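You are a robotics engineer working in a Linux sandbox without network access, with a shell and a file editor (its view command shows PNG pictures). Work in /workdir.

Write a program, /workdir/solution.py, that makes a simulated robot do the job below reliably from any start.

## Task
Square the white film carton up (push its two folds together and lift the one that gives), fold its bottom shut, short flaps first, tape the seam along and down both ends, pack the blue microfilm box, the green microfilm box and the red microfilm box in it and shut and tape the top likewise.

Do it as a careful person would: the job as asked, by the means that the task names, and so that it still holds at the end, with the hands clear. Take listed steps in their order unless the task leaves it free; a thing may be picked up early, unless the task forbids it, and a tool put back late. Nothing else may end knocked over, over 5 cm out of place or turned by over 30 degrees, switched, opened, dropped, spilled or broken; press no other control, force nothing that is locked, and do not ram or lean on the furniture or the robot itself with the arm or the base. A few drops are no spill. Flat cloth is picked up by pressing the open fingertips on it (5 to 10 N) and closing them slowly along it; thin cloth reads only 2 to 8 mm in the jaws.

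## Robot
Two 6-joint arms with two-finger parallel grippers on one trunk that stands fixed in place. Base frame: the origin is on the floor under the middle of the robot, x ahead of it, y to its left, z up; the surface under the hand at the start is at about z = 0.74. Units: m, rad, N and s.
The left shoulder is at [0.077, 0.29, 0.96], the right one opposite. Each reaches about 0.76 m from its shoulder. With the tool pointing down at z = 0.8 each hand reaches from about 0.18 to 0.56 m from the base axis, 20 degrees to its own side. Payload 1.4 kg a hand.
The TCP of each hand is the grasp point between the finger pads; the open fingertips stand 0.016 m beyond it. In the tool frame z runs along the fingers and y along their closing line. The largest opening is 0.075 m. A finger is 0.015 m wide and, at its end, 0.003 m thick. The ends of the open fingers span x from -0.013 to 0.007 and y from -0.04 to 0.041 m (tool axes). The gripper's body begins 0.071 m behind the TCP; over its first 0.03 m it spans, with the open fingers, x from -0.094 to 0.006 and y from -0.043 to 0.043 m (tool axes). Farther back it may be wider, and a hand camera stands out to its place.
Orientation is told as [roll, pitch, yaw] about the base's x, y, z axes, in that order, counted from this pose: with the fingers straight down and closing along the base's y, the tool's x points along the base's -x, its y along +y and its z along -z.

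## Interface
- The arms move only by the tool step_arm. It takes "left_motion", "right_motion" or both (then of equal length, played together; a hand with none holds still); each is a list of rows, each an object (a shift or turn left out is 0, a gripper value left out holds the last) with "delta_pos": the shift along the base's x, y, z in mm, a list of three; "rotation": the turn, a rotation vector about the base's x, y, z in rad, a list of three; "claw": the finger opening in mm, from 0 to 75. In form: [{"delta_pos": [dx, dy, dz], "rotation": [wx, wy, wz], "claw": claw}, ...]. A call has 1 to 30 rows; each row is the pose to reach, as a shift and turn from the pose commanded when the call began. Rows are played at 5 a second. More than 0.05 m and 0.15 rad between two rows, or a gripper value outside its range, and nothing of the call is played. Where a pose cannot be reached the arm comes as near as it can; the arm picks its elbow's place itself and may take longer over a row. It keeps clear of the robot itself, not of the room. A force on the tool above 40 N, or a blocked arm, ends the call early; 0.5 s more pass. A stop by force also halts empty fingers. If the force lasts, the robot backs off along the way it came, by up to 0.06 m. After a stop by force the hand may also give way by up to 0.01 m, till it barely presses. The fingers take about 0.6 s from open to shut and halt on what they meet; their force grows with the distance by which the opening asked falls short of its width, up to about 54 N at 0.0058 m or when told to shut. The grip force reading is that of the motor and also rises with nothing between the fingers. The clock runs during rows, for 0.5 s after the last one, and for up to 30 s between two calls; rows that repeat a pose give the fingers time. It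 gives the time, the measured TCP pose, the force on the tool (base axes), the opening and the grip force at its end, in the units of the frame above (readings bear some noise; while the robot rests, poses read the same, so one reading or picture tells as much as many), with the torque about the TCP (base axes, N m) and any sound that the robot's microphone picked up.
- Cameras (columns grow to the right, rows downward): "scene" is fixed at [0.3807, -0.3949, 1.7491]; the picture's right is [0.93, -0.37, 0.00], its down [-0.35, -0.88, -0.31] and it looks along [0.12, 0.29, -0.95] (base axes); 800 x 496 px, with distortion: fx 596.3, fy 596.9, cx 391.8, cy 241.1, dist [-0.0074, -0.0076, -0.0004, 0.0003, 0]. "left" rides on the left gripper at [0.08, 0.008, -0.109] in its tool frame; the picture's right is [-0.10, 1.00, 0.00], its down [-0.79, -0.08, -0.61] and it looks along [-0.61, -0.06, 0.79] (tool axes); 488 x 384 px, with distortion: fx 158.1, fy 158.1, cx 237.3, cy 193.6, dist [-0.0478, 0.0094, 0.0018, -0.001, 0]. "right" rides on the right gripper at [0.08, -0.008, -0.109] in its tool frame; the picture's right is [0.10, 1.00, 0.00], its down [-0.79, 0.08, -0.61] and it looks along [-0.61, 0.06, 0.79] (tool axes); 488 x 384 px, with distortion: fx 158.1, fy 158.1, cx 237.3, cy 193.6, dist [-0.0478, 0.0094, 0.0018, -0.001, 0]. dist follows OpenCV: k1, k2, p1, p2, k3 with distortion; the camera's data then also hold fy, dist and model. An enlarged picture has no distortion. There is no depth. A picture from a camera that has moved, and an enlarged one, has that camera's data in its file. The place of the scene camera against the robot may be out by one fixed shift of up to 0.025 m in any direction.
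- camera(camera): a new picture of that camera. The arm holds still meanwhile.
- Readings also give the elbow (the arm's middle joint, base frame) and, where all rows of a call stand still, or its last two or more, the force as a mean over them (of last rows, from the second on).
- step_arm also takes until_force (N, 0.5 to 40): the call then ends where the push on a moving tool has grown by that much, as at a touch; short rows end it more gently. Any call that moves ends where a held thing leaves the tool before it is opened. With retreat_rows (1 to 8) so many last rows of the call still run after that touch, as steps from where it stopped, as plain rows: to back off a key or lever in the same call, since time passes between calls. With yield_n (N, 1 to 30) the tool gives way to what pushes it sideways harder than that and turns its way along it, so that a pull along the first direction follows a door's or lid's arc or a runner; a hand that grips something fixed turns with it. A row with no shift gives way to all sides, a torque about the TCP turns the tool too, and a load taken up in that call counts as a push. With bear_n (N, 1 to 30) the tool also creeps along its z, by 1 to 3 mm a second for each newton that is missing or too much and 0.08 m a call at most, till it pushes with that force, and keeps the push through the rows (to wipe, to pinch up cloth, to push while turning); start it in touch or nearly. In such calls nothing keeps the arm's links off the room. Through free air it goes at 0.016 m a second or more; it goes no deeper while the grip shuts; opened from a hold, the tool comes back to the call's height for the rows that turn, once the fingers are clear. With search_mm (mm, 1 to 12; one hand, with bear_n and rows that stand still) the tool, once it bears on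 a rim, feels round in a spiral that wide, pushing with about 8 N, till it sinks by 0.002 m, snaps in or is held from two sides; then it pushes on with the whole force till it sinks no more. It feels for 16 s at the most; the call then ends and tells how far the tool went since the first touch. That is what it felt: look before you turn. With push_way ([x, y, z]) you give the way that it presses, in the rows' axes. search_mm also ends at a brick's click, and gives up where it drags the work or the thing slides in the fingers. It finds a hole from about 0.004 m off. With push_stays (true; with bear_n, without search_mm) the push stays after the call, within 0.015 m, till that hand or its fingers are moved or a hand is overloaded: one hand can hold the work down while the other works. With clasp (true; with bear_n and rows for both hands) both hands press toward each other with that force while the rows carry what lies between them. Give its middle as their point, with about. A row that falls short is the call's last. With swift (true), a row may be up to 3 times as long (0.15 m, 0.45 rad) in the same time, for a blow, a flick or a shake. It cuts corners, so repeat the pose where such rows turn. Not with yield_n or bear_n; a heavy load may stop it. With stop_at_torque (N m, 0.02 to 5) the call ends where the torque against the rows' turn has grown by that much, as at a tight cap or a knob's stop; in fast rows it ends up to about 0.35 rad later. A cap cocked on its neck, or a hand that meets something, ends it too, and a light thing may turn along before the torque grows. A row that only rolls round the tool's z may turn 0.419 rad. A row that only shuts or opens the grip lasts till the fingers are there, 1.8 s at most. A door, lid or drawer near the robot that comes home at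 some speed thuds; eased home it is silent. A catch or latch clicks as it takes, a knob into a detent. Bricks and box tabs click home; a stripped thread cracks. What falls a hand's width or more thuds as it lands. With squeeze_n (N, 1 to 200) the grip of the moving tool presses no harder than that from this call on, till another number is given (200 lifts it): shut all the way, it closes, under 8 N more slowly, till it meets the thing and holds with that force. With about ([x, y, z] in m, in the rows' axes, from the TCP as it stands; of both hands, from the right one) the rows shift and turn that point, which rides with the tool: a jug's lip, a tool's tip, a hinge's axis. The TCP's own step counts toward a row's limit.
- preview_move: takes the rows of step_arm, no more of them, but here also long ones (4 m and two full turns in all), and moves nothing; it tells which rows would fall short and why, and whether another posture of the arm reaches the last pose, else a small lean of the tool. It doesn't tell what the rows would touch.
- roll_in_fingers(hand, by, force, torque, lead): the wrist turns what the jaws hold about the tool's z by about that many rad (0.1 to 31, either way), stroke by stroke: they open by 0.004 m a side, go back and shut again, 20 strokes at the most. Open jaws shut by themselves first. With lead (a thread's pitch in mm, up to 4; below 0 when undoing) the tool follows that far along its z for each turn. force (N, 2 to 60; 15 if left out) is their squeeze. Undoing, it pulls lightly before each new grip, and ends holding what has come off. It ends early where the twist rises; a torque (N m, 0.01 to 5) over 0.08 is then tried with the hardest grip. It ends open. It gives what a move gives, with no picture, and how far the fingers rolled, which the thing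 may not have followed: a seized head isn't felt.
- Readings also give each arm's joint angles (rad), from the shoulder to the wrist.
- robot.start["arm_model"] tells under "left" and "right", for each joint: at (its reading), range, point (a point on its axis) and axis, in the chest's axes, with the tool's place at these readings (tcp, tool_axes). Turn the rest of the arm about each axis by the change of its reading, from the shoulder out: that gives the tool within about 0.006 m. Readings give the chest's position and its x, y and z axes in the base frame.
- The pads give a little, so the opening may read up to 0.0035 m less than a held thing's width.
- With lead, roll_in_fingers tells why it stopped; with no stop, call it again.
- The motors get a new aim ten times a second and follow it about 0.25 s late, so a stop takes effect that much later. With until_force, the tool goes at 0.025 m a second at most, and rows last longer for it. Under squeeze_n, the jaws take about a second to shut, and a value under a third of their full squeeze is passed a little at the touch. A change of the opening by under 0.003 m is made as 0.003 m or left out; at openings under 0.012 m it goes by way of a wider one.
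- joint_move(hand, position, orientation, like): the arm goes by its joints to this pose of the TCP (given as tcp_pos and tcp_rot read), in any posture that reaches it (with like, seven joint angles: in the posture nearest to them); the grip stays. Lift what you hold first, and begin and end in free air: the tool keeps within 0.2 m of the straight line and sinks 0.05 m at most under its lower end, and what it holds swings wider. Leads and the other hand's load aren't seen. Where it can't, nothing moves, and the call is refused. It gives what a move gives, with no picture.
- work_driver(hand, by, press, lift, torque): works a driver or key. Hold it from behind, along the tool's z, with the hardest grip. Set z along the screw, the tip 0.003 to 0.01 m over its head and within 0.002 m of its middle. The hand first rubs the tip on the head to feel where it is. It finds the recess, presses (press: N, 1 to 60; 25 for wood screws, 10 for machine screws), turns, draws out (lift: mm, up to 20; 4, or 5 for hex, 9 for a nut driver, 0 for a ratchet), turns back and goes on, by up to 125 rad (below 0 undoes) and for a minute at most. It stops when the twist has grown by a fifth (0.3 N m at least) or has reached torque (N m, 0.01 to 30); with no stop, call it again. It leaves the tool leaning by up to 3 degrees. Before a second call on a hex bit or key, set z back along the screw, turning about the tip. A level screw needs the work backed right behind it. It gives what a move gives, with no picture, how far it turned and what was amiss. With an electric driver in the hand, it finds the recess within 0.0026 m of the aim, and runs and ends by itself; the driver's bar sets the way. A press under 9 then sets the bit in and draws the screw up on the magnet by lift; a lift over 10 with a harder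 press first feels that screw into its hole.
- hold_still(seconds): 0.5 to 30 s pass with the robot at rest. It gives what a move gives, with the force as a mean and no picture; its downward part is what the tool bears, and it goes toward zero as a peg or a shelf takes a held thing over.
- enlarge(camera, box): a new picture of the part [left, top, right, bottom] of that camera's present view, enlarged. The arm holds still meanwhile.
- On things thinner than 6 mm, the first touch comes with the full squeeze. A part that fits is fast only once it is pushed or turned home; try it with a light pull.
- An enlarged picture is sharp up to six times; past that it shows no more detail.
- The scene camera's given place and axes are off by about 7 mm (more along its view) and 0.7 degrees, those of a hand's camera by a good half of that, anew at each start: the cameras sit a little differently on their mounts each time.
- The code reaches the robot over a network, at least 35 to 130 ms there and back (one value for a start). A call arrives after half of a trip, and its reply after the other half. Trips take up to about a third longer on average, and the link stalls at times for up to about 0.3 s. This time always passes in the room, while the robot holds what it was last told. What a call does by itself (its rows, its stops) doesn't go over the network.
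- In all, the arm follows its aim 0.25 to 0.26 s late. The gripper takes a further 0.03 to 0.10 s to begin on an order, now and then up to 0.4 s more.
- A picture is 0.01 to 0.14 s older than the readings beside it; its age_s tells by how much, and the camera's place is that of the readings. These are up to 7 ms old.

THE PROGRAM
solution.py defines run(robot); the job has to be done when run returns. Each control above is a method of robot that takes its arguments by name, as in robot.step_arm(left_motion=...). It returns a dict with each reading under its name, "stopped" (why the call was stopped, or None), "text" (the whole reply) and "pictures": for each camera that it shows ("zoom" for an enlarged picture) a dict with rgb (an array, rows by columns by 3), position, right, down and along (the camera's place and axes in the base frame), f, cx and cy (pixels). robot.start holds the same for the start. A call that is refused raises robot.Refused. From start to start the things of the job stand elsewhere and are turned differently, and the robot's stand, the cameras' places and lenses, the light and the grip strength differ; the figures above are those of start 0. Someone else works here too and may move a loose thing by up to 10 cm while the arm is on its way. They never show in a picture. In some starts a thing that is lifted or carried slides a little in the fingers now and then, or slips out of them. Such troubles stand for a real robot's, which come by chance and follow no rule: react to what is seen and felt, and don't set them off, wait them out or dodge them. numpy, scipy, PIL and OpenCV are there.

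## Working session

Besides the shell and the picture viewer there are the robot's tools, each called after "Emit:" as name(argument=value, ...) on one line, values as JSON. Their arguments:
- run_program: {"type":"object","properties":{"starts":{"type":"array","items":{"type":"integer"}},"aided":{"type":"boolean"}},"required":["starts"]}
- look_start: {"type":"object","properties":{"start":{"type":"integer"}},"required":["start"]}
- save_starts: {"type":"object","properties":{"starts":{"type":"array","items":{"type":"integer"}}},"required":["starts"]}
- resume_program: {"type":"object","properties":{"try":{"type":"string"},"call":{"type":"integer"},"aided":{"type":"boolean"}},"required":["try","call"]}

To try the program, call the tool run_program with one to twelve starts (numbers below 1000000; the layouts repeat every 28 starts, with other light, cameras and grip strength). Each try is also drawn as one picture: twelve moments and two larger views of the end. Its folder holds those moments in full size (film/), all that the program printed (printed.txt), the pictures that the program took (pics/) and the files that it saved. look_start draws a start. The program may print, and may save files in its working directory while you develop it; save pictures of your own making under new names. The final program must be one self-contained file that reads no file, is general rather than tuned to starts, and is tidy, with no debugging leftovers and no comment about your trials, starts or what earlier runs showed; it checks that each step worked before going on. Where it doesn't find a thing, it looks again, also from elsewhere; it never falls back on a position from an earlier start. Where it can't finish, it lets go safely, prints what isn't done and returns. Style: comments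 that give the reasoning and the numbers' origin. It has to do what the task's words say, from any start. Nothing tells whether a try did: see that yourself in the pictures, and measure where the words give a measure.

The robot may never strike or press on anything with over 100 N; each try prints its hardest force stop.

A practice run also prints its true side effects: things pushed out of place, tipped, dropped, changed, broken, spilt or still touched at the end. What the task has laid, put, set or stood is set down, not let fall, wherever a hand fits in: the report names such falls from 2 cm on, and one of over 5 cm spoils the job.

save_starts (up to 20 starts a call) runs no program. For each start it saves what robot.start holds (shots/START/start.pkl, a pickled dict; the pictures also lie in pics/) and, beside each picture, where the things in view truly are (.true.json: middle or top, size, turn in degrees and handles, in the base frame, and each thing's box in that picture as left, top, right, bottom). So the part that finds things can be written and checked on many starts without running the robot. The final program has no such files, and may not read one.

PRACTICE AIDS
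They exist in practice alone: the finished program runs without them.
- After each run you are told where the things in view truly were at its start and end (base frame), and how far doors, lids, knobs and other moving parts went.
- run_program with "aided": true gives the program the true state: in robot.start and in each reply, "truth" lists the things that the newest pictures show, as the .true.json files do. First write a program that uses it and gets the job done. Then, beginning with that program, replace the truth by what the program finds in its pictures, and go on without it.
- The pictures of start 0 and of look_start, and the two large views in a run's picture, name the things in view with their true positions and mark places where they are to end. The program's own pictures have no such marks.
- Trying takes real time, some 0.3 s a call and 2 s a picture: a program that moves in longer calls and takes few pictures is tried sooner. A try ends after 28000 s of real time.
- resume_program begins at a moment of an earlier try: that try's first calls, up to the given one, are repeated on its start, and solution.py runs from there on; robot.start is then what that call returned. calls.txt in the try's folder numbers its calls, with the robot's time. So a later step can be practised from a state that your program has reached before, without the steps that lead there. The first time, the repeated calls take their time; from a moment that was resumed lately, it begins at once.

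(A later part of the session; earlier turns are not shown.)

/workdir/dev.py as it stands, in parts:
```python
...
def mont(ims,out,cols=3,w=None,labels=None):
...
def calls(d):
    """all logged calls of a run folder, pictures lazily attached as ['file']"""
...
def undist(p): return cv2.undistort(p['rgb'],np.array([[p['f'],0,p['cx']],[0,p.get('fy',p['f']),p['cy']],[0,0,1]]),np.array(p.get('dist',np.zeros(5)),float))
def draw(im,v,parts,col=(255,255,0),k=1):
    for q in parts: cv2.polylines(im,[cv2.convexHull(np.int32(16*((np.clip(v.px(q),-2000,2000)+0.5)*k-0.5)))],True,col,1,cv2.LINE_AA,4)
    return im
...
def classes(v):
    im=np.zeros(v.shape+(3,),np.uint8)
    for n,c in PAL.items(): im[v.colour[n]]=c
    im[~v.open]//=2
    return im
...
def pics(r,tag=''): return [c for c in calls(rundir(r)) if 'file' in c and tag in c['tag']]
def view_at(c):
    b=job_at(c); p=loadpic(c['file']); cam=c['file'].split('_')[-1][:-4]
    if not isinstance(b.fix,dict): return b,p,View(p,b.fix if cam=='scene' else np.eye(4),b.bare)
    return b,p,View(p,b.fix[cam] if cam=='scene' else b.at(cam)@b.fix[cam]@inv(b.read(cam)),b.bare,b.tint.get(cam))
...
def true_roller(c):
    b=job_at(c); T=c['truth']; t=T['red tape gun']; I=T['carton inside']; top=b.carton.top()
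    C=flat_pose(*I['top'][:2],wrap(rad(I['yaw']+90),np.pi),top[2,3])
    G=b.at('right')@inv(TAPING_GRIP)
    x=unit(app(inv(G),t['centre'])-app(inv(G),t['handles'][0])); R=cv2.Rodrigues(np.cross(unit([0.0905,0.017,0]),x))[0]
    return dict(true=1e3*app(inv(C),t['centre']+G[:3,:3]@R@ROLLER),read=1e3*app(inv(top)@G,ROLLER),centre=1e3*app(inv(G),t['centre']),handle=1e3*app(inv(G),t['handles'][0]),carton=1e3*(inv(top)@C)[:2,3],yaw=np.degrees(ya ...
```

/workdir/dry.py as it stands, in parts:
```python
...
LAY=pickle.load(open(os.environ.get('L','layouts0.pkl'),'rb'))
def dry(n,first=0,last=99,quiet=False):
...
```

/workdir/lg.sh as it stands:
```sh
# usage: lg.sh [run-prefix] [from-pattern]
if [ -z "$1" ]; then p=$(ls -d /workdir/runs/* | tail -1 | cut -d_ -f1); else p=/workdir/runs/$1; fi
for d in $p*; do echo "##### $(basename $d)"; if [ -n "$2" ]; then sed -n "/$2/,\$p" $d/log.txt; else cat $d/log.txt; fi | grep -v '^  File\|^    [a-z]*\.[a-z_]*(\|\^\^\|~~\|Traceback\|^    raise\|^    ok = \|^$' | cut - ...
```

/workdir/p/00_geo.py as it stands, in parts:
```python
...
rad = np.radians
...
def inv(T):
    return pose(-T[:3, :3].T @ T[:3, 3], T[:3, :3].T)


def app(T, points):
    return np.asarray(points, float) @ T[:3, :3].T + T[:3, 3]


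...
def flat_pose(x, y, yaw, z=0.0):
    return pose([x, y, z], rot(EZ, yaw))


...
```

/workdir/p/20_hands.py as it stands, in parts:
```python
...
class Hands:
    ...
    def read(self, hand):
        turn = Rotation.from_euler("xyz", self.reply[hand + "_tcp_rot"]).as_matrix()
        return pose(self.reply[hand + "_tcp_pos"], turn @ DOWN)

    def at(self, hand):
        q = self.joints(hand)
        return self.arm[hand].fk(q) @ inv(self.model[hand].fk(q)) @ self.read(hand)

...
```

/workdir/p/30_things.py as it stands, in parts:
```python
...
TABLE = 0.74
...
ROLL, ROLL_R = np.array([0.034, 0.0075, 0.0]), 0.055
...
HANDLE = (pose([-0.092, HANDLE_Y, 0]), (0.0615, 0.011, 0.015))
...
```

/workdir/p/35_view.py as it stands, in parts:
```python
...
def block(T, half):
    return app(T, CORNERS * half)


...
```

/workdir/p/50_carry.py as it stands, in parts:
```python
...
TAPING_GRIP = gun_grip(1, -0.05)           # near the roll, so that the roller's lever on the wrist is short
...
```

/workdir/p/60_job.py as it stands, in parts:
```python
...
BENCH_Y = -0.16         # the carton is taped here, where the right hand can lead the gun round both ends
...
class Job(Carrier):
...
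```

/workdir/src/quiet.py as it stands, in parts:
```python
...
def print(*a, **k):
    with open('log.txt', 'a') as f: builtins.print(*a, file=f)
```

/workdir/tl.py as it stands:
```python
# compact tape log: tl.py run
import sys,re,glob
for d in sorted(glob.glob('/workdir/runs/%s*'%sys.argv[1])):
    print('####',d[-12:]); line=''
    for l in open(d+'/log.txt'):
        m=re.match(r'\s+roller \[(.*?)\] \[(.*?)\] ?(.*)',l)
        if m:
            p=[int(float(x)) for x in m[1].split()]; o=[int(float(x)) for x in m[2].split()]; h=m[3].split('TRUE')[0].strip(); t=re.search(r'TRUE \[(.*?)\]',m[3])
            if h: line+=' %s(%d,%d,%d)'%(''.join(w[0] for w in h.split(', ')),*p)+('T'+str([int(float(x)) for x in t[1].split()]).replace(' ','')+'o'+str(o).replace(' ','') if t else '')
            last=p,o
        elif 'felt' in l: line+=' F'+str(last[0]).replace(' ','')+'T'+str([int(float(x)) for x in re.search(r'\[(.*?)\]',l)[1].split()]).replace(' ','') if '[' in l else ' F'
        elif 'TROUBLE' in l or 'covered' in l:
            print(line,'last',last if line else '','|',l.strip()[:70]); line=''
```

Emit:
run_program(starts=[158])

```text
start 158: the program crashed; ended at 9 s after 18 calls; force stops 0; side effects: none; picture: runs/104_start158/film.png
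truly, at the start (base frame, m): white film carton middle [0.49, -0.165, 0.742], turned -90.0 degrees; blue microfilm box middle [0.598, 0.175, 0.789], turned 159.0 degrees; white film carton inside top [0.438, -0.165, 0.828], turned -90.0 degrees; green microfilm box middle [0.369, 0.087, 0.789], turned 62.0 degrees; red microfilm box middle [0.611, 0.024, 0.789], turned 95.0 degrees; white film carton left bottom flap middle [0.393, -0.13, 0.749], turned to 0.0 degrees (shut 90.0, open 0.0); white film carton front bottom flap middle [0.389, -0.165, 0.742], turned to 0.0 degrees (shut 90.0, open 0.0); white film carton left wall middle [0.49, -0.13, 0.749], turned to 2.0 degrees (shut 90.0, open 0.0); white film carton back bottom flap middle [0.389, -0.335, 0.752], turned to 0.0 degrees (shut 90.0, open 0.0); white film carton back wall middle [0.49, -0.335, 0.752], turned to 178.0 degrees (shut 90.0, open 0.0); white film carton left top flap middle [0.587, -0.13, 0.749], turned to 0.0 degrees (shut 90.0, open 0.0); white film carton front top flap middle [0.591, -0.165, 0.742], turned to 0.0 degrees (shut 90.0, open 0.0); white film carton back top flap middle [0.591, -0.335, 0.752], turned to 0.0 degrees (shut 90.0, open 0.0)
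truly, at the end (base frame, m): white film carton middle [0.49, -0.165, 0.742], turned -90.0 degrees; blue microfilm box middle [0.598, 0.175, 0.789], turned 159.0 degrees; white film carton inside top [0.438, -0.165, 0.828], turned -90.0 degrees; green microfilm box middle [0.369, 0.087, 0.789], turned 62.0 degrees; red microfilm box middle [0.611, 0.024, 0.789], turned 95.0 degrees; white film carton left wall middle [0.49, -0.13, 0.749], turned to 2.0 degrees (shut 90.0, open 0.0); white film carton left bottom flap middle [0.393, -0.13, 0.749], turned to 0.0 degrees (shut 90.0, open 0.0); white film carton left top flap middle [0.587, -0.13, 0.749], turned to 0.0 degrees (shut 90.0, open 0.0); white film carton front bottom flap middle [0.389, -0.165, 0.742], turned to 0.0 degrees (shut 90.0, open 0.0); white film carton front top flap middle [0.591, -0.165, 0.742], turned to 0.0 degrees (shut 90.0, open 0.0)
truly, parts that move: white film carton left bottom flap turns from 90 (shut) to 0 (open) degrees: 0 at the start, 0 to 0 on the way, 0 at the end; white film carton front bottom flap turns from 90 (shut) to 0 (open) degrees: 0 at the start, 0 to 0 on the way, 0 at the end; white film carton left wall turns from 90 (shut) to 0 (open) degrees: 2 at the start, 2 to 2 on the way, 2 at the end; white film carton back bottom flap turns from 90 (shut) to 0 (open) degrees: 0 at the start, 0 to 0 on the way, 0 at the end; white film carton back wall turns from 90 (shut) to 0 (open) degrees: 178 at the start, 178 to 178 on the way, 178 at the end; white film carton left top flap turns from 90 (shut) to 0 (open) degrees: 0 at the start, 0 to 0 on the way, 0 at the end; white film carton front top flap turns from 90 (shut) to 0 (open) degrees: 0 at the start, 0 to 0 on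 the way, 0 at the end; white film carton back top flap turns from 90 (shut) to 0 (open) degrees: 0 at the start, 0 to 0 on the way, 0 at the end
Traceback (most recent call last):
  File "solution.py", line 2261, in run
    k = int(m.group(1)) - 1; q = job.arm['right'].ik(P[k], -1); J = job.arm['right'].chain(q)[1]; R = job.room()
                                                                    ~~~~~~~~~~~~~~~~~~~~~~^^^
  File "solution.py", line 151, in chain
    for axis, point, turn in zip(self.axis, self.point, q - self.at):
                                                        ~~^~~~~~~~~
TypeError: unsupported operand type(s) for -: 'NoneType' and 'float'
```

```bash
cd /workdir && sh lg.sh | cut -c1-400
```

```text
##### 104_start158
every row is in reach
0 0.92 -0.2 free
0 0.92 -0.18 free
0 0.92 -0.16 free
0 0.92 -0.14 free
0 0.89 -0.2 free
0 0.89 -0.18 free
0 0.89 -0.16 free
0 0.89 -0.14 free
0 0.86 -0.2 x 0.386 uld meet the robot's body [0.204 0.119 0.872] [0.228 0.189 0.872] 0.025 0.3
0 0.86 -0.18 x 0.386 uld meet the robot's body [0.205 0.139 0.872] [0.228 0.209 0.872] 0.026 0.28
0 0.86 -0.16 x 0.386 uld meet the robot's body [0.205 0.158 0.872] [0.228 0.229 0.872] 0.026 0.27
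0 0.86 -0.14 x 0.382 uld meet the robot's body [0.203 0.178 0.872] [0.224 0.249 0.872] 0.024 0.25
0 0.83 -0.2 x 0.39 uld meet the robot's body [0.207 0.119 0.842] [0.232 0.189 0.842] 0.022 0.3
0 0.83 -0.18 x 0.39 uld meet the robot's body [0.208 0.139 0.842] [0.232 0.209 0.842] 0.023 0.29
0 0.83 -0.16 x 0.39 uld meet the robot's body [0.209 0.159 0.842] [0.232 0.229 0.842] 0.022 0.28
```

```bash
cd /workdir && cat > /tmp/a.py <<'EOF'
import sys; sys.argv=['x']
src=open('/workdir/dry.py').read().split("if __name__")[0]; exec(src)
print(sorted((round(L['front'],3),round(L['leaflet'][0,3],3),round(L['leaflet'][1,3],2),n) for n,L in LAY.items()))
for x,yaw in ((0.43,3),(0.45,3),(0.47,3),(0.45,1),(0.45,5)):
    Job.standing_place=lambda s: flat_pose(x,BENCH_Y,rad(yaw),TABLE)
    print('--',x,yaw); dry(min(LAY,key=lambda n:LAY[n]['leaflet'][0,3]),4,11)
EOF
OMP_NUM_THREADS=1 python3 /tmp/a.py
```

```text
Traceback (most recent call last):
  File "/tmp/a.py", line 3, in <module>
    print(sorted((round(L['front'],3),round(L['leaflet'][0,3],3),round(L['leaflet'][1,3],2),n) for n,L in LAY.items()))
          ~~~~~~^^^^^^^^^^^^^^^^^^^^^^^^^^^^^^^^^^^^^^^^^^^^^^^^^^^^^^^^^^^^^^^^^^^^^^^^^^^^^^^^^^^^^^^^^^^^^^^^^^^^^^
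  File "/tmp/a.py", line 3, in <genexpr>
    print(sorted((round(L['front'],3),round(L['leaflet'][0,3],3),round(L['leaflet'][1,3],2),n) for n,L in LAY.items()))
                                            ~~~~~~~~~~~~^^^^^
TypeError: 'NoneType' object is not subscriptable
```

```bash
cd /workdir && cat > /tmp/a.py <<'EOF'
import sys; sys.argv=['x']
src=open('/workdir/dry.py').read().split("if __name__")[0]; exec(src)
lf=lambda L: (9,0) if L['leaflet'] is None else (float(round(L['leaflet'][0,3],2)),float(round(L['leaflet'][1,3],2)))
print(sorted((float(round(L['front'],2)),*lf(L),n) for n,L in LAY.items()))
for x,yaw in ((0.43,3),(0.45,3),(0.47,3),(0.45,1),(0.45,5)):
    Job.standing_place=lambda s: flat_pose(x,BENCH_Y,rad(yaw),TABLE)
    print('--',x,yaw); dry(min(LAY,key=lambda n:lf(LAY[n])),4,11)
EOF
OMP_NUM_THREADS=1 python3 /tmp/a.py
```

```text
[(0.17, 0.73, 0.04, 3), (0.18, 0.73, -0.14, 4), (0.18, 0.73, 0.03, 16), (0.18, 0.76, -0.25, 21), (0.19, 0.72, -0.1, 12), (0.19, 9, 0, 7), (0.19, 9, 0, 26), (0.2, 0.78, -0.15, 15), (0.21, 0.8, -0.01, 5), (0.21, 0.81, -0.13, 8), (0.24, 0.74, -0.09, 22), (0.24, 0.76, -0.02, 24), (0.25, 0.8, -0.05, 11), (0.25, 0.81, -0.18, 20), (0.26, 0.83, 0.13, 17), (0.3, 0.9, -0.13, 19), (0.3, 0.9, -0.08, 6), (0.31, 0.81, -0.1, 10), (0.31, 0.84, -0.11, 2), (0.31, 0.86, 0.04, 23), (0.31, 0.88, -0.05, 25), (0.31, 0.89, -0.06, 14), (0.32, 0.88, -0.11, 27), (0.32, 0.93, -0.14, 18), (0.33, 0.88, -0.16, 0), (0.34, 0.91, -0.27, 13), (0.35, 0.87, 0.04, 9), (0.38, 0.91, -0.02, 1)]
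-- 0.43 3
12 4 standing it bottom up t=212 cpu=0.6 (14, 4) (21, 4) arms 154 {'l:carton': 10} 
12 5 folding the bottom shu t=343 cpu=1.9 (14, 4) (14, 4) arms 45 {'l:carton': -9, 'r:carton': -17} 
12 6 taping the bottom t=497 cpu=2.1 (21, 4) (14, 4) arms 39 {} 
12 7 laying the carton on i t=530 cpu=0.6 (9, 5) (9, 5) arms 219 {'r:carton': -22} 
12 8 standing it upright t=564 cpu=0.8 (7, 3) (15, 5) arms 293 {} 
12 9 packing the boxes t=657 cpu=1.6 (6, 4) (99, None) arms 318 {'l:carton': -1} 
12 10 folding the top shut t=813 cpu=2.2 (6, 4) (14, 4) arms 45 {'l:carton': -5, 'r:carton': -17} 
12 11 taping the top t=965 cpu=2.0 (21, 4) (14, 4) arms 48 {} 
-- 0.45 3
12 4 standing it bottom up t=214 cpu=0.8 (9, 4) (21, 4) arms 167 {'l:carton': 4} 
12 5 folding the bottom shu t=344 cpu=1.9 (14, 4) (12, 4) arms 45 {'l:carton': -9, 'r:carton': -17} 
12 6 taping the bottom t=496 cpu=2.1 (21, 4) (14, 4) arms 41 {} 
12 7 laying the carton on i t=529 cpu=0.6 (9, 5) (9, 5) arms 218 {'r:carton': -22} 
12 8 standing it upright t=564 cpu=0.9 (7, 3) (15, 5) arms 292 {} 
12 9 packing the boxes t=656 cpu=1.6 (6, 4) (99, None) arms 318 {'l:carton': -1} 
12 10 folding the top shut t=812 cpu=2.2 (10, 4) (14, 4) arms 45 {'l:carton': -5, 'r:carton': -17} 
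12 11 taping the top t=965 cpu=2.0 (21, 4) (14, 4) arms 53 {} 
-- 0.47 3
12 4 standing it bottom up t=215 cpu=0.7 (7, 4) (21, 4) arms 176 {'l:carton': -2} 
12 5 folding the bottom shu t=344 cpu=1.9 (14, 4) (10, 4) arms 45 {'l:carton': -9, 'r:carton': -17} 
12 6 taping the bottom t=497 cpu=2.0 (21, 4) (14, 4) arms 33 {} 
12 7 laying the carton on i t=530 cpu=0.6 (9, 5) (9, 5) arms 216 {'r:carton': -22} 
12 8 standing it upright t=565 cpu=0.8 (7, 3) (15, 5) arms 290 {} 
12 9 packing the boxes t=657 cpu=1.6 (6, 4) (99, None) arms 318 {'l:carton': -1} 
12 10 folding the top shut t=810 cpu=2.1 (13, 4) (14, 4) arms 45 {'l:carton': -5, 'r:carton': -17} 
12 11 taping the top t=963 cpu=2.0 (21, 4) (14, 4) arms 59 {} 
-- 0.45 1
12 4 standing it bottom up t=214 cpu=0.7 (7, 4) (21, 4) arms 176 {'l:carton': -2} 
12 5 folding the bottom shu t=345 cpu=1.8 (13, 5) (14, 4) arms 45 {'l:carton': -9, 'r:carton': -17} 
12 6 taping the bottom t=497 cpu=2.0 (21, 4) (14, 4) arms 39 {} 
12 7 laying the carton on i t=530 cpu=0.6 (9, 5) (9, 5) arms 218 {'r:carton': -22} 
12 8 standing it upright t=564 cpu=0.9 (7, 3) (15, 5) arms 292 {} 
12 9 packing the boxes t=657 cpu=1.7 (6, 4) (99, None) arms 318 {'l:carton': -1} 
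12 10 folding the top shut t=811 cpu=2.3 (11, 4) (14, 4) arms 45 {'l:carton': -5, 'r:carton': -17} 
12 11 taping the top t=963 cpu=2.1 (21, 4) (14, 4) arms 49 {} 
-- 0.45 5
12 4 standing it bottom up t=214 cpu=0.9 (9, 4) (21, 4) arms 167 {'l:carton': 4} 
12 5 folding the bottom shu t=343 cpu=2.0 (14, 4) (10, 4) arms 45 {'l:carton': -9, 'r:carton': -17} 
12 6 taping the bottom t=496 cpu=2.1 (21, 4) (14, 4) arms 35 {} 
12 7 laying the carton on i t=529 cpu=0.6 (9, 5) (9, 5) arms 218 {'r:carton': -22} 
12 8 standing it upright t=563 cpu=0.9 (7, 3) (15, 5) arms 292 {} 
12 9 packing the boxes t=656 cpu=1.7 (6, 4) (99, None) arms 318 {'l:carton': -1} 
12 10 folding the top shut t=811 cpu=2.2 (8, 4) (14, 4) arms 45 {'l:carton': -5, 'r:carton': -17} 
12 11 taping the top t=964 cpu=2.1 (21, 4) (14, 4) arms 56 {} 
```

```bash
cd /workdir && sh lg.sh 103_start162 "== 6" | grep -v "roller" | head -30; python3 tl.py 103_start162; python3 tl.py 103_start160;  sh lg.sh 103_start160 "== 9" | grep -v "roller" | head -24; ls runs/102_start160/pics/*.png | wc -l; grep -n "step_arm" runs/102_start160/calls.txt | awk '{print $2}' | wc -l
```

```text
##### 103_start162
== 6 taping the bottom t=518 cpu=26
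      side 1.0 [0.81 0.94] [ 0.361 -0.669  0.543]
    take gun [ 0.36  -0.67   0.524] [ 0.361 -0.669  0.543]
    width 0.0219
    check 0.0 0.0 0
    felt 
      542.6 heard: rip
      547.3 heard: rip
      552.0 heard: rip
    felt 
      569.1 heard: rip
      573.8 heard: rip
      583.2 heard: rip
      585.5 heard: rip
      588.3 heard: rip
      592.7 heard: rip
      597.0 heard: rip
      601.2 heard: rip
      605.1 heard: rip
      608.6 heard: rip
      612.1 heard: rip
      616.8 heard: rip
    down left [-0.02   0.062  0.003]
      636.6 heard: rip
    felt 
      640.2 heard: rip
      642.5 heard: rip
      650.1 left hand out of reach, approached as far as the arm can: row 2 (row 2: the arm would meet the other arm; short by 0.041 m and 0.017 rad)
    TROUBLE taping the bottom the left arm does not get where it should
#### 103_start162
 F r(-2,-133,-52) r(-2,-136,-30) r(-2,-136,-5) F r(1,-109,15) r(1,-89,16) r(0,-70,16) r(0,-50,16) r(-1,-31,16) r(-1,-12,15) r(-2,9,16) r(-1,30,16) r(0,50,15) r(-1,72,15) r(1,88,16) r(0,108,16) r(8,139,-10) F r(0,134,-19) r(0,136,-35) last ([2, 165, -31], [4, -3, -1]) | TROUBLE taping the bottom the left arm does not get where it should
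 F r(-2,-133,-52) r(-2,-135,-29) r(-2,-136,-6) F r(2,-109,15) r(2,-96,16) r(0,-68,16) r(0,-48,16) r(2,-28,16) r(0,-8,15) r(-2,14,16) r(-1,33,16) r(-1,55,16) r(0,72,16) r(1,88,16) r(0,107,16) r(3,138,-8) F r(1,135,-19) r(0,135,-35) last ([1, 165, -33], [4, -4, -2]) | covered 1.0
 F r(-2,-133,-50) r(-1,-136,-33) r(-1,-136,-11) F r(2,-109,15) r(2,-90,16) r(2,-70,16) r(1,-50,16) r(0,-31,16) r(-1,-2,15) r(-1,19,15) r(-1,42,15) r(0,62,16) r(1,73,16) r(2,93,16) r(2,113,16) r(10,139,-9) F r(1,136,-13) r(1,136,-36) last ([2, 165, -34], [4, 2, -5]) | covered 1.0
#### 103_start160
 F r(-3,-133,-51) r(-3,-136,-40) r(-2,-136,-17) F r(0,-108,15) r(0,-96,16) r(0,-76,16) r(0,-56,16) r(0,-37,16) r(0,-7,16) r(-1,12,16) r(-1,25,16) r(-2,46,16) r(0,67,16) r(0,88,16) r(1,108,16) r(6,137,-8) F r(0,134,-14) r(0,135,-35) last ([0, 166, -31], [4, -11, -2]) | covered 1.0
 F r(-3,-148,-12) s(-1,-139,-53) r(1,-140,-52) r(-1,-136,-41) r(-2,-136,-16) F r(1,-108,16) r(1,-94,16) r(0,-75,16) r(0,-45,16) r(0,-24,16) r(-1,-5,16) r(-2,14,15) r(-1,35,16) r(-1,57,15) r(0,74,16) r(1,94,16) r(1,115,16) r(8,139,-7) F r(1,136,-22) r(0,136,-37) last ([1, 166, -34], [-18, 1, -5]) | covered 1.0
##### 103_start160
== 9 packing the boxes t=732 cpu=30
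    take blue [0.45  0.35  1.571] [0.447 0.353 1.594]
    width 0.0394
    check 0.001 0.005 38
    in [-0.001  0.001 -0.002] [0.5, -0.9, 4.0]
    take green [0.365 0.35  1.571] [0.362 0.347 1.577]
    width 0.0394
    check 0.001 0.005 40
    in [-0.002  0.001  0.001] [-2.6, 1.1, -0.5]
    take red [0.28  0.35  1.571] [0.278 0.346 1.584]
    width 0.0394
    check 0.001 0.005 42
    in [-0.001  0.001  0.   ] [0.7, -0.3, 2.8]
    carton [ 0.394  0.088 -0.01 ] 90.0 True 0.69 0.0
    C [0.487, 0.066, 0.8] yaw -93.0 tilt 90 bab=90 frb=90 leb=90 lew=90 rib=90 | b [0.383, 0.009, 0.796] -4 | g [0.389, 0.071, 0.793] 177 | r [0.393, 0.131, 0.796] -3 | G [0.338, -0.684, 0.769] 27
== 10 folding the top shut t=839 cpu=32
    check 0.001 0.0 26
    flap 0.0028 0.0028
    carton [ 0.427 -0.16   0.047] 90.0 True 0.91 0.0
    check 0.001 0.005 23
    carton [ 0.427 -0.16   0.047] 90.0 True 0.99 0.0
    check 0.001 0.0 5
    carton [ 0.427 -0.16   0.047] 90.0 True 0.93 0.0
105
492
```

View /workdir/runs/102_start160/film.png

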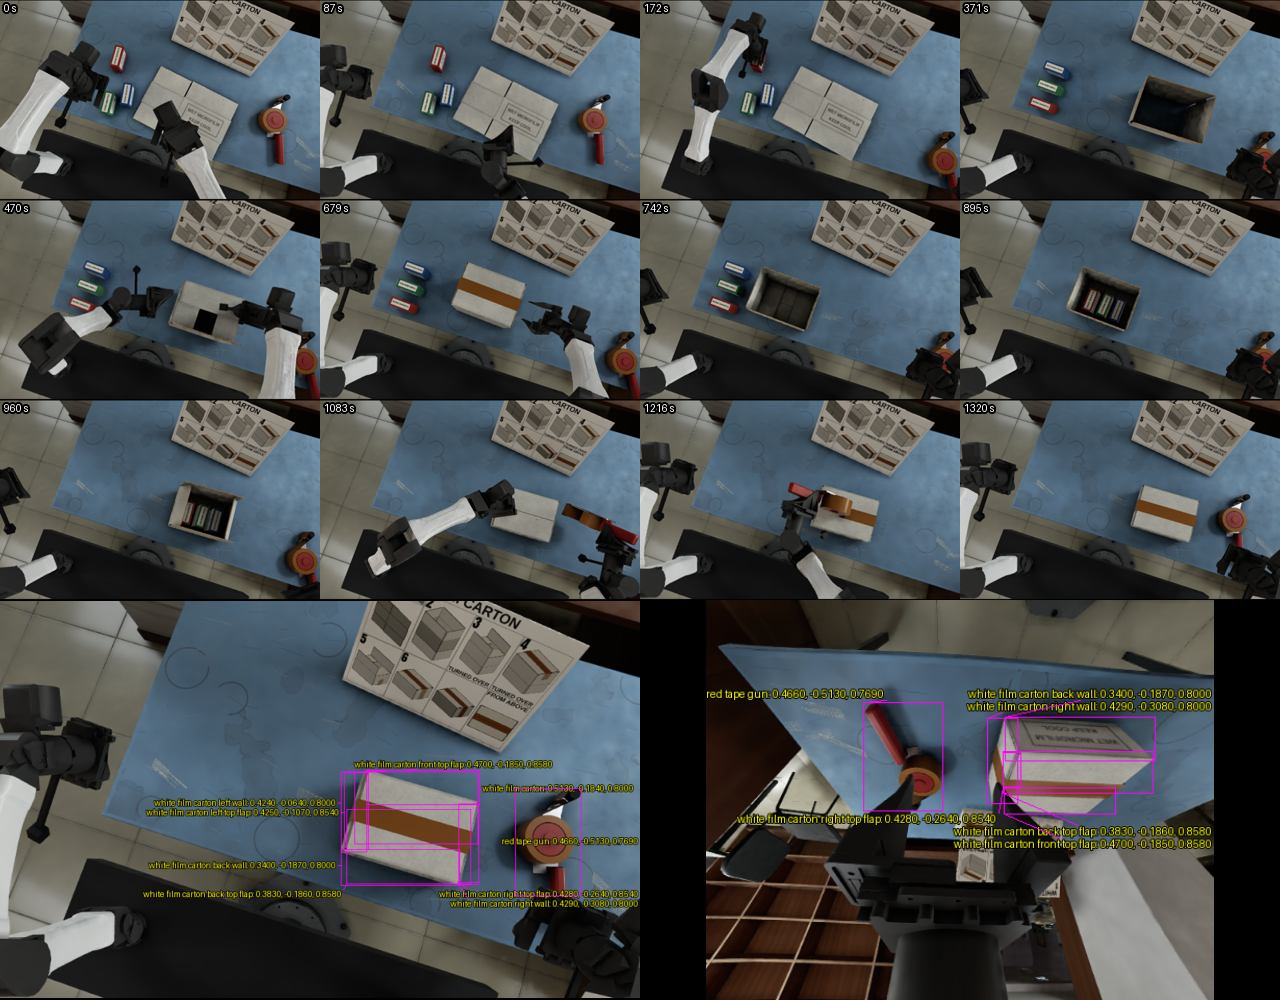

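```bash
cd /workdir && sh lg.sh 103_start160 "== 11" | grep "roller\|felt\|down" | sed 's/ *roller //; s/\.//g; s/  */ /g' | tr '\n' '|' | cut -c1-4200; echo; echo;  sh lg.sh 103_start158 "== 11" | grep "roller\|felt\|down\|TROU" | sed 's/ *roller //; s/\.//g; s/  */ /g' | tr '\n' '|' | cut -c1-3300
```

```text
[ -1 -150 -51] [4 0 0] |[ -2 -145 -51] [4 0 0] |[ -0 -144 -52] [4 0 0] |[ 1 -143 -52] [4 0 0] |[ 2 -142 -53] [4 0 0] | felt |[ -2 -134 -52] [ 4 -6 0] |[ -2 -135 -46] [ 4 -4 0] |[ -1 -136 -40] [ 4 -3 0] |[ -1 -136 -34] [ 4 -3 0] |[ -2 -136 -29] [ 4 -3 0] |[ -2 -136 -23] [ 4 -3 0] |[ -2 -136 -17] [ 4 -3 0] |[ -1 -136 -11] [ 4 -3 0] |[ -2 -148 -12] [ 4 -3 0] |[ -1 -139 -54] [16 -3 0] |[ -2 -136 -52] [16 -3 0] |[ -2 -136 -47] [16 -3 0] |[ -2 -136 -42] [16 -3 0] |[ -2 -136 -35] [16 -3 0] |[ -2 -136 -30] [16 -3 0] |[ -2 -136 -23] [16 -3 0] |[ -2 -136 -17] [16 -3 0] |[ -2 -136 -11] [16 -3 0] |[ -3 -147 -11] [16 -3 0] |[ 0 -139 -52] [-8 -3 0] |[ -1 -136 -52] [-8 -3 0] |[ 0 -136 -47] [-8 -3 0] |[ -1 -136 -42] [-8 -3 0] |[ -1 -136 -36] [-8 -3 0] |[ -1 -136 -29] [-8 -3 0] |[ -1 -136 -23] [-8 -3 0] |[ -1 -136 -17] [-8 -3 0] |[ -1 -136 -12] [-8 -3 0] |[ -3 -148 -12] [-8 -3 0] rip |[ -1 -139 -53] [26 -3 0] snap |[ -2 -136 -52] [26 -3 0] |[ -2 -135 -47] [26 -3 0] |[ -2 -136 -41] [26 -3 0] |[ -2 -136 -36] [26 -3 0] |[ -2 -136 -30] [26 -3 0] |[ -2 -136 -24] [26 -3 0] |[ -3 -136 -18] [26 -3 0] |[ -2 -136 -13] [26 -3 0] |[ -2 -147 -11] [26 -3 0] |[ 1 -140 -52] [-18 -3 0] rip |[ -1 -136 -51] [-18 -3 0] |[ -1 -136 -47] [-18 -3 0] |[ -1 -136 -41] [-18 -3 0] rip |[ -2 -136 -35] [-18 -3 0] |[ -2 -136 -29] [-18 -3 0] |[ -1 -136 -23] [-18 -3 0] |[ -2 -136 -16] [-18 -3 0] rip |[ -1 -140 -16] [-18 -3 0] |[ -3 -108 28] [-18 -6 0] |[ -3 -109 18] [-18 -6 0] |[ -2 -108 16] [-18 -6 0] |[ 3 -108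 15] [-18 -6 0] |[ 6 -108 14] [-18 -6 0] | felt |[ 1 -108 16] [-18 -6 -2] rip |[ 1 -106 16] [-18 -6 -2] |[ 1 -101 16] [-18 -6 -3] |[ 1 -94 16] [-18 -6 -3] rip |[ 1 -84 16] [-18 -6 -3] |[ -0 -75 16] [-18 -6 -2] rip |[ 0 -65 16] [-18 -6 -2] |[ -0 -55 16] [-18 -6 -2] |[ 0 -45 16] [-18 -6 -2] rip |[ 1 -35 16] [-18 -6 -2] |[ -0 -24 16] [-18 -6 -2] rip |[ -0 -15 16] [-18 -6 -2] |[-1 -5 16] [-18 -6 -3] rip |[-0 4 16] [-18 -6 -3] |[-2 14 15] [-18 -6 -3] rip |[-2 23 16] [-18 -6 -4] |[-1 35 16] [-18 -6 -4] rip |[-0 46 16] [-18 -6 -4] |[-1 57 15] [-18 -6 -4] rip |[-0 67 15] [-18 -6 -5] |[-0 74 16] [-18 -6 -6] rip |[ 0 79 16] [-18 -6 -5] |[ 1 83 16] [-18 -6 -5] |[ 1 89 16] [-18 -6 -5] |[ 1 94 16] [-18 -6 -5] rip |[ 1 99 16] [-18 -6 -5] |[ 1 104 16] [-18 -6 -5] |[ 1 109 16] [-18 -6 -5] |[ 1 115 16] [-18 -6 -5] rip |[ 0 152 -8] [-18 -1 -5] | down left [-0019 0063 0003]|[ -0 146 -8] [-18 -1 -5] |[ -0 141 -9] [-18 -1 -5] |[ 4 140 -7] [-18 -1 -5] |[ 8 139 -7] [-18 -1 -5] rip | felt |[ 2 136 -7] [-18 1 -5] |[ 1 136 -13] [-18 1 -5] |[ 1 136 -22] [-18 1 -5] rip |[ 1 136 -29] [-18 1 -5] |[ 0 136 -37] [-18 1 -5] rip |[ 1 166 -34] [-18 1 -5] |


[ -2 -150 -52] [4 0 0] |[ -3 -145 -52] [4 0 0] |[ -3 -141 -52] [4 0 0] |[ -3 -135 -53] [4 0 0] |[ -1 -135 -54] [4 0 0] |[ 0 -134 -54] [4 0 0] |[ 1 -133 -55] [4 0 0] | felt |[ -3 -134 -53] [4 3 0] |[ -3 -135 -48] [4 5 0] |[ -3 -136 -42] [4 6 0] |[ -2 -135 -37] [4 6 0] |[ -2 -136 -30] [4 6 0] |[ -3 -136 -25] [4 6 0] |[ -3 -136 -19] [4 6 0] |[ -3 -136 -13] [4 6 0] |[ -3 -147 -11] [4 6 0] |[ -2 -139 -53] [16 6 0] |[ -2 -136 -53] [16 6 0] |[ -2 -136 -48] [16 6 0] |[ -2 -136 -42] [16 6 0] |[ -3 -136 -37] [16 6 0] |[ -3 -136 -30] [16 6 0] |[ -3 -136 -25] [16 6 0] |[ -3 -136 -18] [16 6 0] |[ -3 -136 -12] [16 6 0] |[ -2 -145 -12] [16 6 0] |[ -1 -140 -52] [-8 6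 0] |[ -2 -137 -53] [-8 6 0] |[ -3 -136 -48] [-8 6 0] |[ -3 -136 -43] [-8 6 0] |[ -3 -136 -37] [-8 6 0] |[ -3 -136 -31] [-8 6 0] |[ -3 -136 -25] [-8 6 0] |[ -4 -136 -18] [-8 6 0] |[ -3 -136 -14] [-8 6 0] |[ -3 -147 -11] [-8 6 0] |[ -2 -139 -54] [26 6 0] |[ -3 -136 -53] [26 6 0] |[ -3 -136 -49] [26 6 0] |[ -3 -136 -43] [26 6 0] |[ -3 -136 -37] [26 6 0] |[ -3 -136 -31] [26 6 0] |[ -4 -136 -26] [26 6 0] |[ -4 -136 -20] [26 6 0] |[ -4 -136 -14] [26 6 0] |[ -3 -146 -12] [26 6 0] |[ 0 -139 -53] [-18 6 0] |[ -1 -136 -53] [-18 6 0] rip |[ -2 -136 -48] [-18 6 0] |[ -3 -136 -43] [-18 6 0] |[ -3 -136 -37] [-18 6 0] rip |[ -3 -136 -31] [-18 6 0] |[ -3 -136 -24] [-18 6 0] |[ -3 -136 -18] [-18 6 0] rip |[ -3 -141 -17] [-18 6 0] |[ -5 -110 27] [-18 3 0] |[ -5 -110 17] [-18 3 0] |[ -5 -110 12] [-18 3 0] |[ -2 -110 10] [-18 3 0] |[ 2 -108 10] [-18 3 0] |[ 6 -108 9] [-18 3 0] |[ 10 -109 9] [-18 3 0] | felt |[ 2 -109 16] [-18 3 -7] rip |[ 0 -106 16] [-18 3 -7] |[ 0 -103 16] [-18 3 -7] |[ -0 -97 16] [-18 3 -8] rip |[ 0 -86 16] [-18 3 -8] |[ 1 -76 16] [-18 3 -7] rip |[ 1 -66 16] [-18 3 -8] |[ 1 -56 16] [-18 3 -7] rip |[ 1 -46 16] [-18 3 -7] |[ 1 -36 16] [-18 3 -7] rip |[ 0 -25 16] [-18 3 -7] |[ -1 -17 16] [-18 3 -7] rip |[-1 -9 16] [-18 3 -7] |[-2 3 16] [-18 3 -7] rip |[-0 13 16] [-18 3 -7] |[-1 23 16] [-18 3 -7] rip |[-0 34 16] [-18 3 -7] |[-1 45 17] [-18 3 -6] rip |[-0 55 17] [-18 3 -6] |[-1 66 16] [-18 3 -5] rip |[-1 74 16] [-18 3 -5] |[-0 77 16] [-18 3 -5] |[-1 82 16] [-18 3 -5] rip |[-0 88 16] [-18 3 -4] |[-1 93 16] [-18 3 -4] |[ 0 97 17] [-18 3 -4] |[ 0 103 16] [-18 3 -4] rip | TROUBLE taping the top the right arm does not get where it should| down left [0004 0088 0004]| down left [0004 0088 0003]|[ -1 -150 -52] [4 0 0] |[ -1 -146 -51] [4 0 0] |[ -1 -140 -51] [4 0 0] |[ -1 -137 -52] [4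 0 0] |[ 0 -136 -52] [4 0 0] |[ 1 -136 -53] [4 0 0] | felt |[ -2 -133 -52] [4 0 0] rip |[ -2 -135 -46] [4 4 0] |[ -2 -136 -40] [4 4 0] |[ -2 -136 -34] [4 4 0] rip |[ -2 -136 -29] [4 5 0] |[ -3 -136 -24] [4 5 0] |[ -3 -136 -18] [4 5 0] |[ -2 -135 -11] [4 5 0] rip |[ -0 -141 -11] [4 5 0] |[ -2 -108 27] [4 0 0] |[ -2 -108 19] [4 0 0] |[ -1 -109 14] [4 0 0] |[ 3 -109 14] [4 0 0] |[ 7 -109 14] [4 0 0] | felt |[ 1 -109 15] [ 4 0 -2] rip |[ 0 -107 15] [ 4 0 -3] |[ 1 -102 16] [ 4 0 -3] |[ 1 -97 16] [ 4 0 -3] rip |[ 1 -86 16] [ 4 0 -3] |[ 2 -74 16] [ 4 0 -3] rip |[ 1 -65 16] [ 4 0 -3] |[ 2 -56 16] [ 4 0 -3] rip |[ 1 -46 16] [ 4 0 -3] |[ 2 -36 16] [ 4 0 -3] rip |[ 2 -25 16] [ 4 0 -3] |[ 0 -16 16] [ 4 0 -3] rip |[-0 -7 16] [ 4 0 -3] |[-0 2 16] [ 4 0 -3] |[-1 13 16] [ 4 0 -4] rip |[-0 23 15] [ 4 0 -4] |[-1 34 16] [ 4 0 -4] rip |[-0 46 16] [
```

```bash
cd /workdir && cat > /tmp/a.py <<'EOF'
exec(open('/workdir/dev.py').read())
for d in sorted(glob.glob('runs/09[68]*'))+sorted(glob.glob('runs/103*')):
    try: P=[c for c in calls(d) if 'file' in c and 'taping' in c['tag']]
    except Exception as e: continue
    for c in P:
        if c['reply']['right_width']<0.03 and c['reply']['right_width']>0.015 and any('gun' in t['name'] for t in c['reply']['truth']):
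            try: r=true_roller(c)
            except Exception as e: continue
            print(d[5:],c['tag'][-6:],round(c['t']),c['file'][-13:],'err',(r['true']-r['read']).round(),'centre',r['centre'].round(),'handle',r['handle'].round(),'carton',r['carton'].round(),round(r['yaw']),c['reply']['right_finger_force'])
EOF
python3 /tmp/a.py
```

```text
096_start124 bottom 509 242_scene.png err [-2. -0. -2.] centre [ 4. -4. -2.] handle [-90. -21.  -0.] carton [4. 6.] 1 59.8
096_start124 he top 1022 470_scene.png err [  37. -250.   -0.] centre [ 4. -5. -3.] handle [-89. -20.  -0.] carton [-18. 259.] -2 60.3
096_start125 bottom 529 255_scene.png err [-7. -1.  3.] centre [-6. 11. 19.] handle [-99.  -4.  19.] carton [ -6. -10.] -2 53.2
096_start125 he top 1045 483_scene.png err [-5. -5.  1.] centre [-3. 10. 20.] handle [-96.  -6.  21.] carton [-8. -3.] -2 54.5
098_start127 bottom 525 259_scene.png err [-2.  2. -1.] centre [ 4. -2.  1.] handle [-89. -18.   2.] carton [0. 5.] 0 51.0
098_start127 he top 1034 486_scene.png err [ 9. -4. -3.] centre [ 5. -3. -1.] handle [-88. -20.   5.] carton [ 2. 11.] 0 51.1
098_start128 bottom 526 257_scene.png err [ 2. -2.  8.] centre [-10.   7.  12.] handle [-103.   -9.   15.] carton [-9. -7.] -1 50.7
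098_start128 he top 1033 485_scene.png err [ -5. -14.   8.] centre [-11.   6.  12.] handle [-105.  -11.   14.] carton [-6.  4.] 1 50.0
098_start145 bottom 533 257_scene.png err [2. 0. 1.] centre [ 2. -4. -3.] handle [-91. -19.  -1.] carton [2. 6.] 1 50.7
098_start145 he top 1048 488_scene.png err [ 5. -9.  1.] centre [ 1. -4. -7.] handle [-93. -20.  -5.] carton [ 3. 15.] 1 50.8
098_start146 bottom 540 257_scene.png err [-4.  1. -3.] centre [ 6. -1.  7.] handle [-89. -17.   8.] carton [-4.  4.] 1 55.1
098_start146 he top 1052 486_scene.png err [ 4. -3. -4.] centre [ 8. -4.  4.] handle [-85. -19.   9.] carton [-3. 12.] 1 55.1
098_start147 bottom 516 255_scene.png err [-0.  1.  2.] centre [ 3. -8. -3.] handle [-91. -24.  -1.] carton [2. 8.] 2 56.9
098_start147 he top 1029 484_scene.png err [ 3. -8.  1.] centre [ 3. -8. -5.] handle [-90. -25.  -2.] carton [ 4. 18.] 0 57.3
098_start148 bottom 512 255_scene.png err [1. 3. 1.] centre [  4. -10.  -7.] handle [-90. -27.  -6.] carton [-1.  8.] 3 56.1
098_start148 he top 1084 515_scene.png err [ 8. -3.  4.] centre [  1. -10.  -7.] handle [-93. -26.  -6.] carton [-1. 15.] 0 56.1
098_start149 bottom 522 255_scene.png err [-0. -0.  0.] centre [ 1. -2.  8.] handle [-92. -18.  10.] carton [-5.  3.] 0 52.4
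098_start149 he top 1023 481_scene.png err [-1. -4. -0.] centre [ 3. -4.  9.] handle [-91. -20.  11.] carton [-4. 11.] -1 52.2
098_start150 bottom 509 250_scene.png err [ 3. -1.  1.] centre [  2.  -5. -11.] handle [-92. -22.  -9.] carton [10.  7.] 1 56.3
098_start150 he top 1027 482_scene.png err [ 5. -8.  1.] centre [  2.  -4. -12.] handle [-93. -20. -11.] carton [10. 15.] 0 56.8
098_start151 bottom 532 265_scene.png err [-5.  5. -0.] centre [-1. 10. 15.] handle [-95.  -6.  17.] carton [ -3. -12.] -1 58.3
098_start151 he top 1043 495_scene.png err [-9.  2. -1.] centre [ 0.  7. 14.] handle [-94.  -9.  17.] carton [ 0. -7.] 0 58.2
103_start158 bottom 533 267_scene.png err [-2.  2. -2.] centre [  7. -11.  -2.] handle [-87. -27.   1.] carton [ 2. 11.] 1 51.0
103_start158 he top 1065 506_scene.png err [30. -3.  4.] centre [  0. -12. -32.] handle [-93. -30. -27.] carton [ 2. 13.] 2 51.1
103_start158 he top 1222 604_scene.png err [30. -3. -5.] centre [-11.  -6. -19.] handle [-105.  -25.  -14.] carton [ 2. 13.] 2 51.0
103_start158 he top 1275 628_scene.png err [-4.  1.  1.] centre [  5. -12.  -2.] handle [-90. -29.   1.] carton [ 2. 13.] 2 50.8
103_start158 he top 1366 683_scene.png err [-0. -7. -7.] centre [-7. -8. 11.] handle [-101.  -27.   16.] carton [ 2. 13.] 2 51.5
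103_start158 he top 1422 710_scene.png err [10. -0.  1.] centre [  5. -12.  -6.] handle [-88. -29.   3.] carton [ 2. 13.] 2 51.0
103_start158 he top 1544 785_scene.png err [13. -8. -4.] centre [-6. -7.  7.] handle [-99. -27.  19.] carton [ 2. 13.] 2 51.0
103_start158 he top 1599 812_scene.png err [-2.  1.  0.] centre [  5. -12.  -5.] handle [-88. -29.  -3.] carton [ 2. 13.] 2 51.0
103_start158 he top 1712 881_scene.png err [-2. -7. -5.] centre [-8. -6. 10.] handle [-100.  -26.   13.] carton [ 2. 13.] 2 50.8
103_start158 he top 1712 882_scene.png err [-2. -7. -5.] centre [-8. -6. 10.] handle [-100.  -26.   13.] carton [ 2. 13.] 2 50.8
103_start158 he top 1712 /883_left.png err [-2. -7. -5.] centre [-8. -6. 10.] handle [-100.  -26.   13.] carton [ 2. 13.] 2 50.8
103_start158 he top 1712 884_right.png err [-2. -7. -5.] centre [-8. -6. 10.] handle [-100.  -26.   13.] carton [ 2. 13.] 2 50.8
103_start160 bottom 518 269_scene.png err [-3.  8.  7.] centre [-8. 13. 16.] handle [-102.   -0.   18.] carton [ -3. -19.] -2 55.8
103_start160 he top 1030 508_scene.png err [23. -3.  3.] centre [-5. 13.  5.] handle [-99.  -2.  16.] carton [-6. -8.] -2 55.8
103_start162 bottom 534 273_scene.png err [-6.  2. -3.] centre [ 4.  4. 20.] handle [-91. -12.  23.] carton [-8. -3.] -1 51.4
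103_start162 bottom 650 348_scene.png err [-0.  0. -5.] centre [ 7. -7.  8.] handle [-87. -25.   8.] carton [-10.  -8.] -1 50.7
103_start162 bottom 708 376_scene.png err [-5.  2. -2.] centre [ 3.  4. 19.] handle [-90. -11.  23.] carton [-8. -2.] 0 51.3
103_start162 he top 1220 616_scene.png err [-7. -3. -3.] centre [ 4.  1. 20.] handle [-89. -15.  23.] carton [-8.  4.] -1 50.8
```

```bash
cd /workdir && cat > /tmp/a.py <<'EOF'
exec(open('/workdir/dev.py').read())
P=pics('103_start158','taping the top')
c=[c for c in P if c['file'].endswith('884_right.png')][0]
b,p,v=view_at(c); im=undist(p); G=b.at('right')@inv(TAPING_GRIP)
a=np.arange(24)*np.pi/12
ring=lambda r,z: np.c_[ROLL[0]+r*np.cos(a),ROLL[1]+r*np.sin(a),np.full(24,z)]
im=cv2.resize(im,None,fx=2,fy=2,interpolation=cv2.INTER_CUBIC)
draw(im,v,[app(G,ring(0.055,0.024)),app(G,ring(0.038,0.026)),app(G,block(*HANDLE))],k=2)
mont([im,classes(v)],'a.jpg',2,700)
EOF
python3 /tmp/a.py
```

```text
(no output)
```

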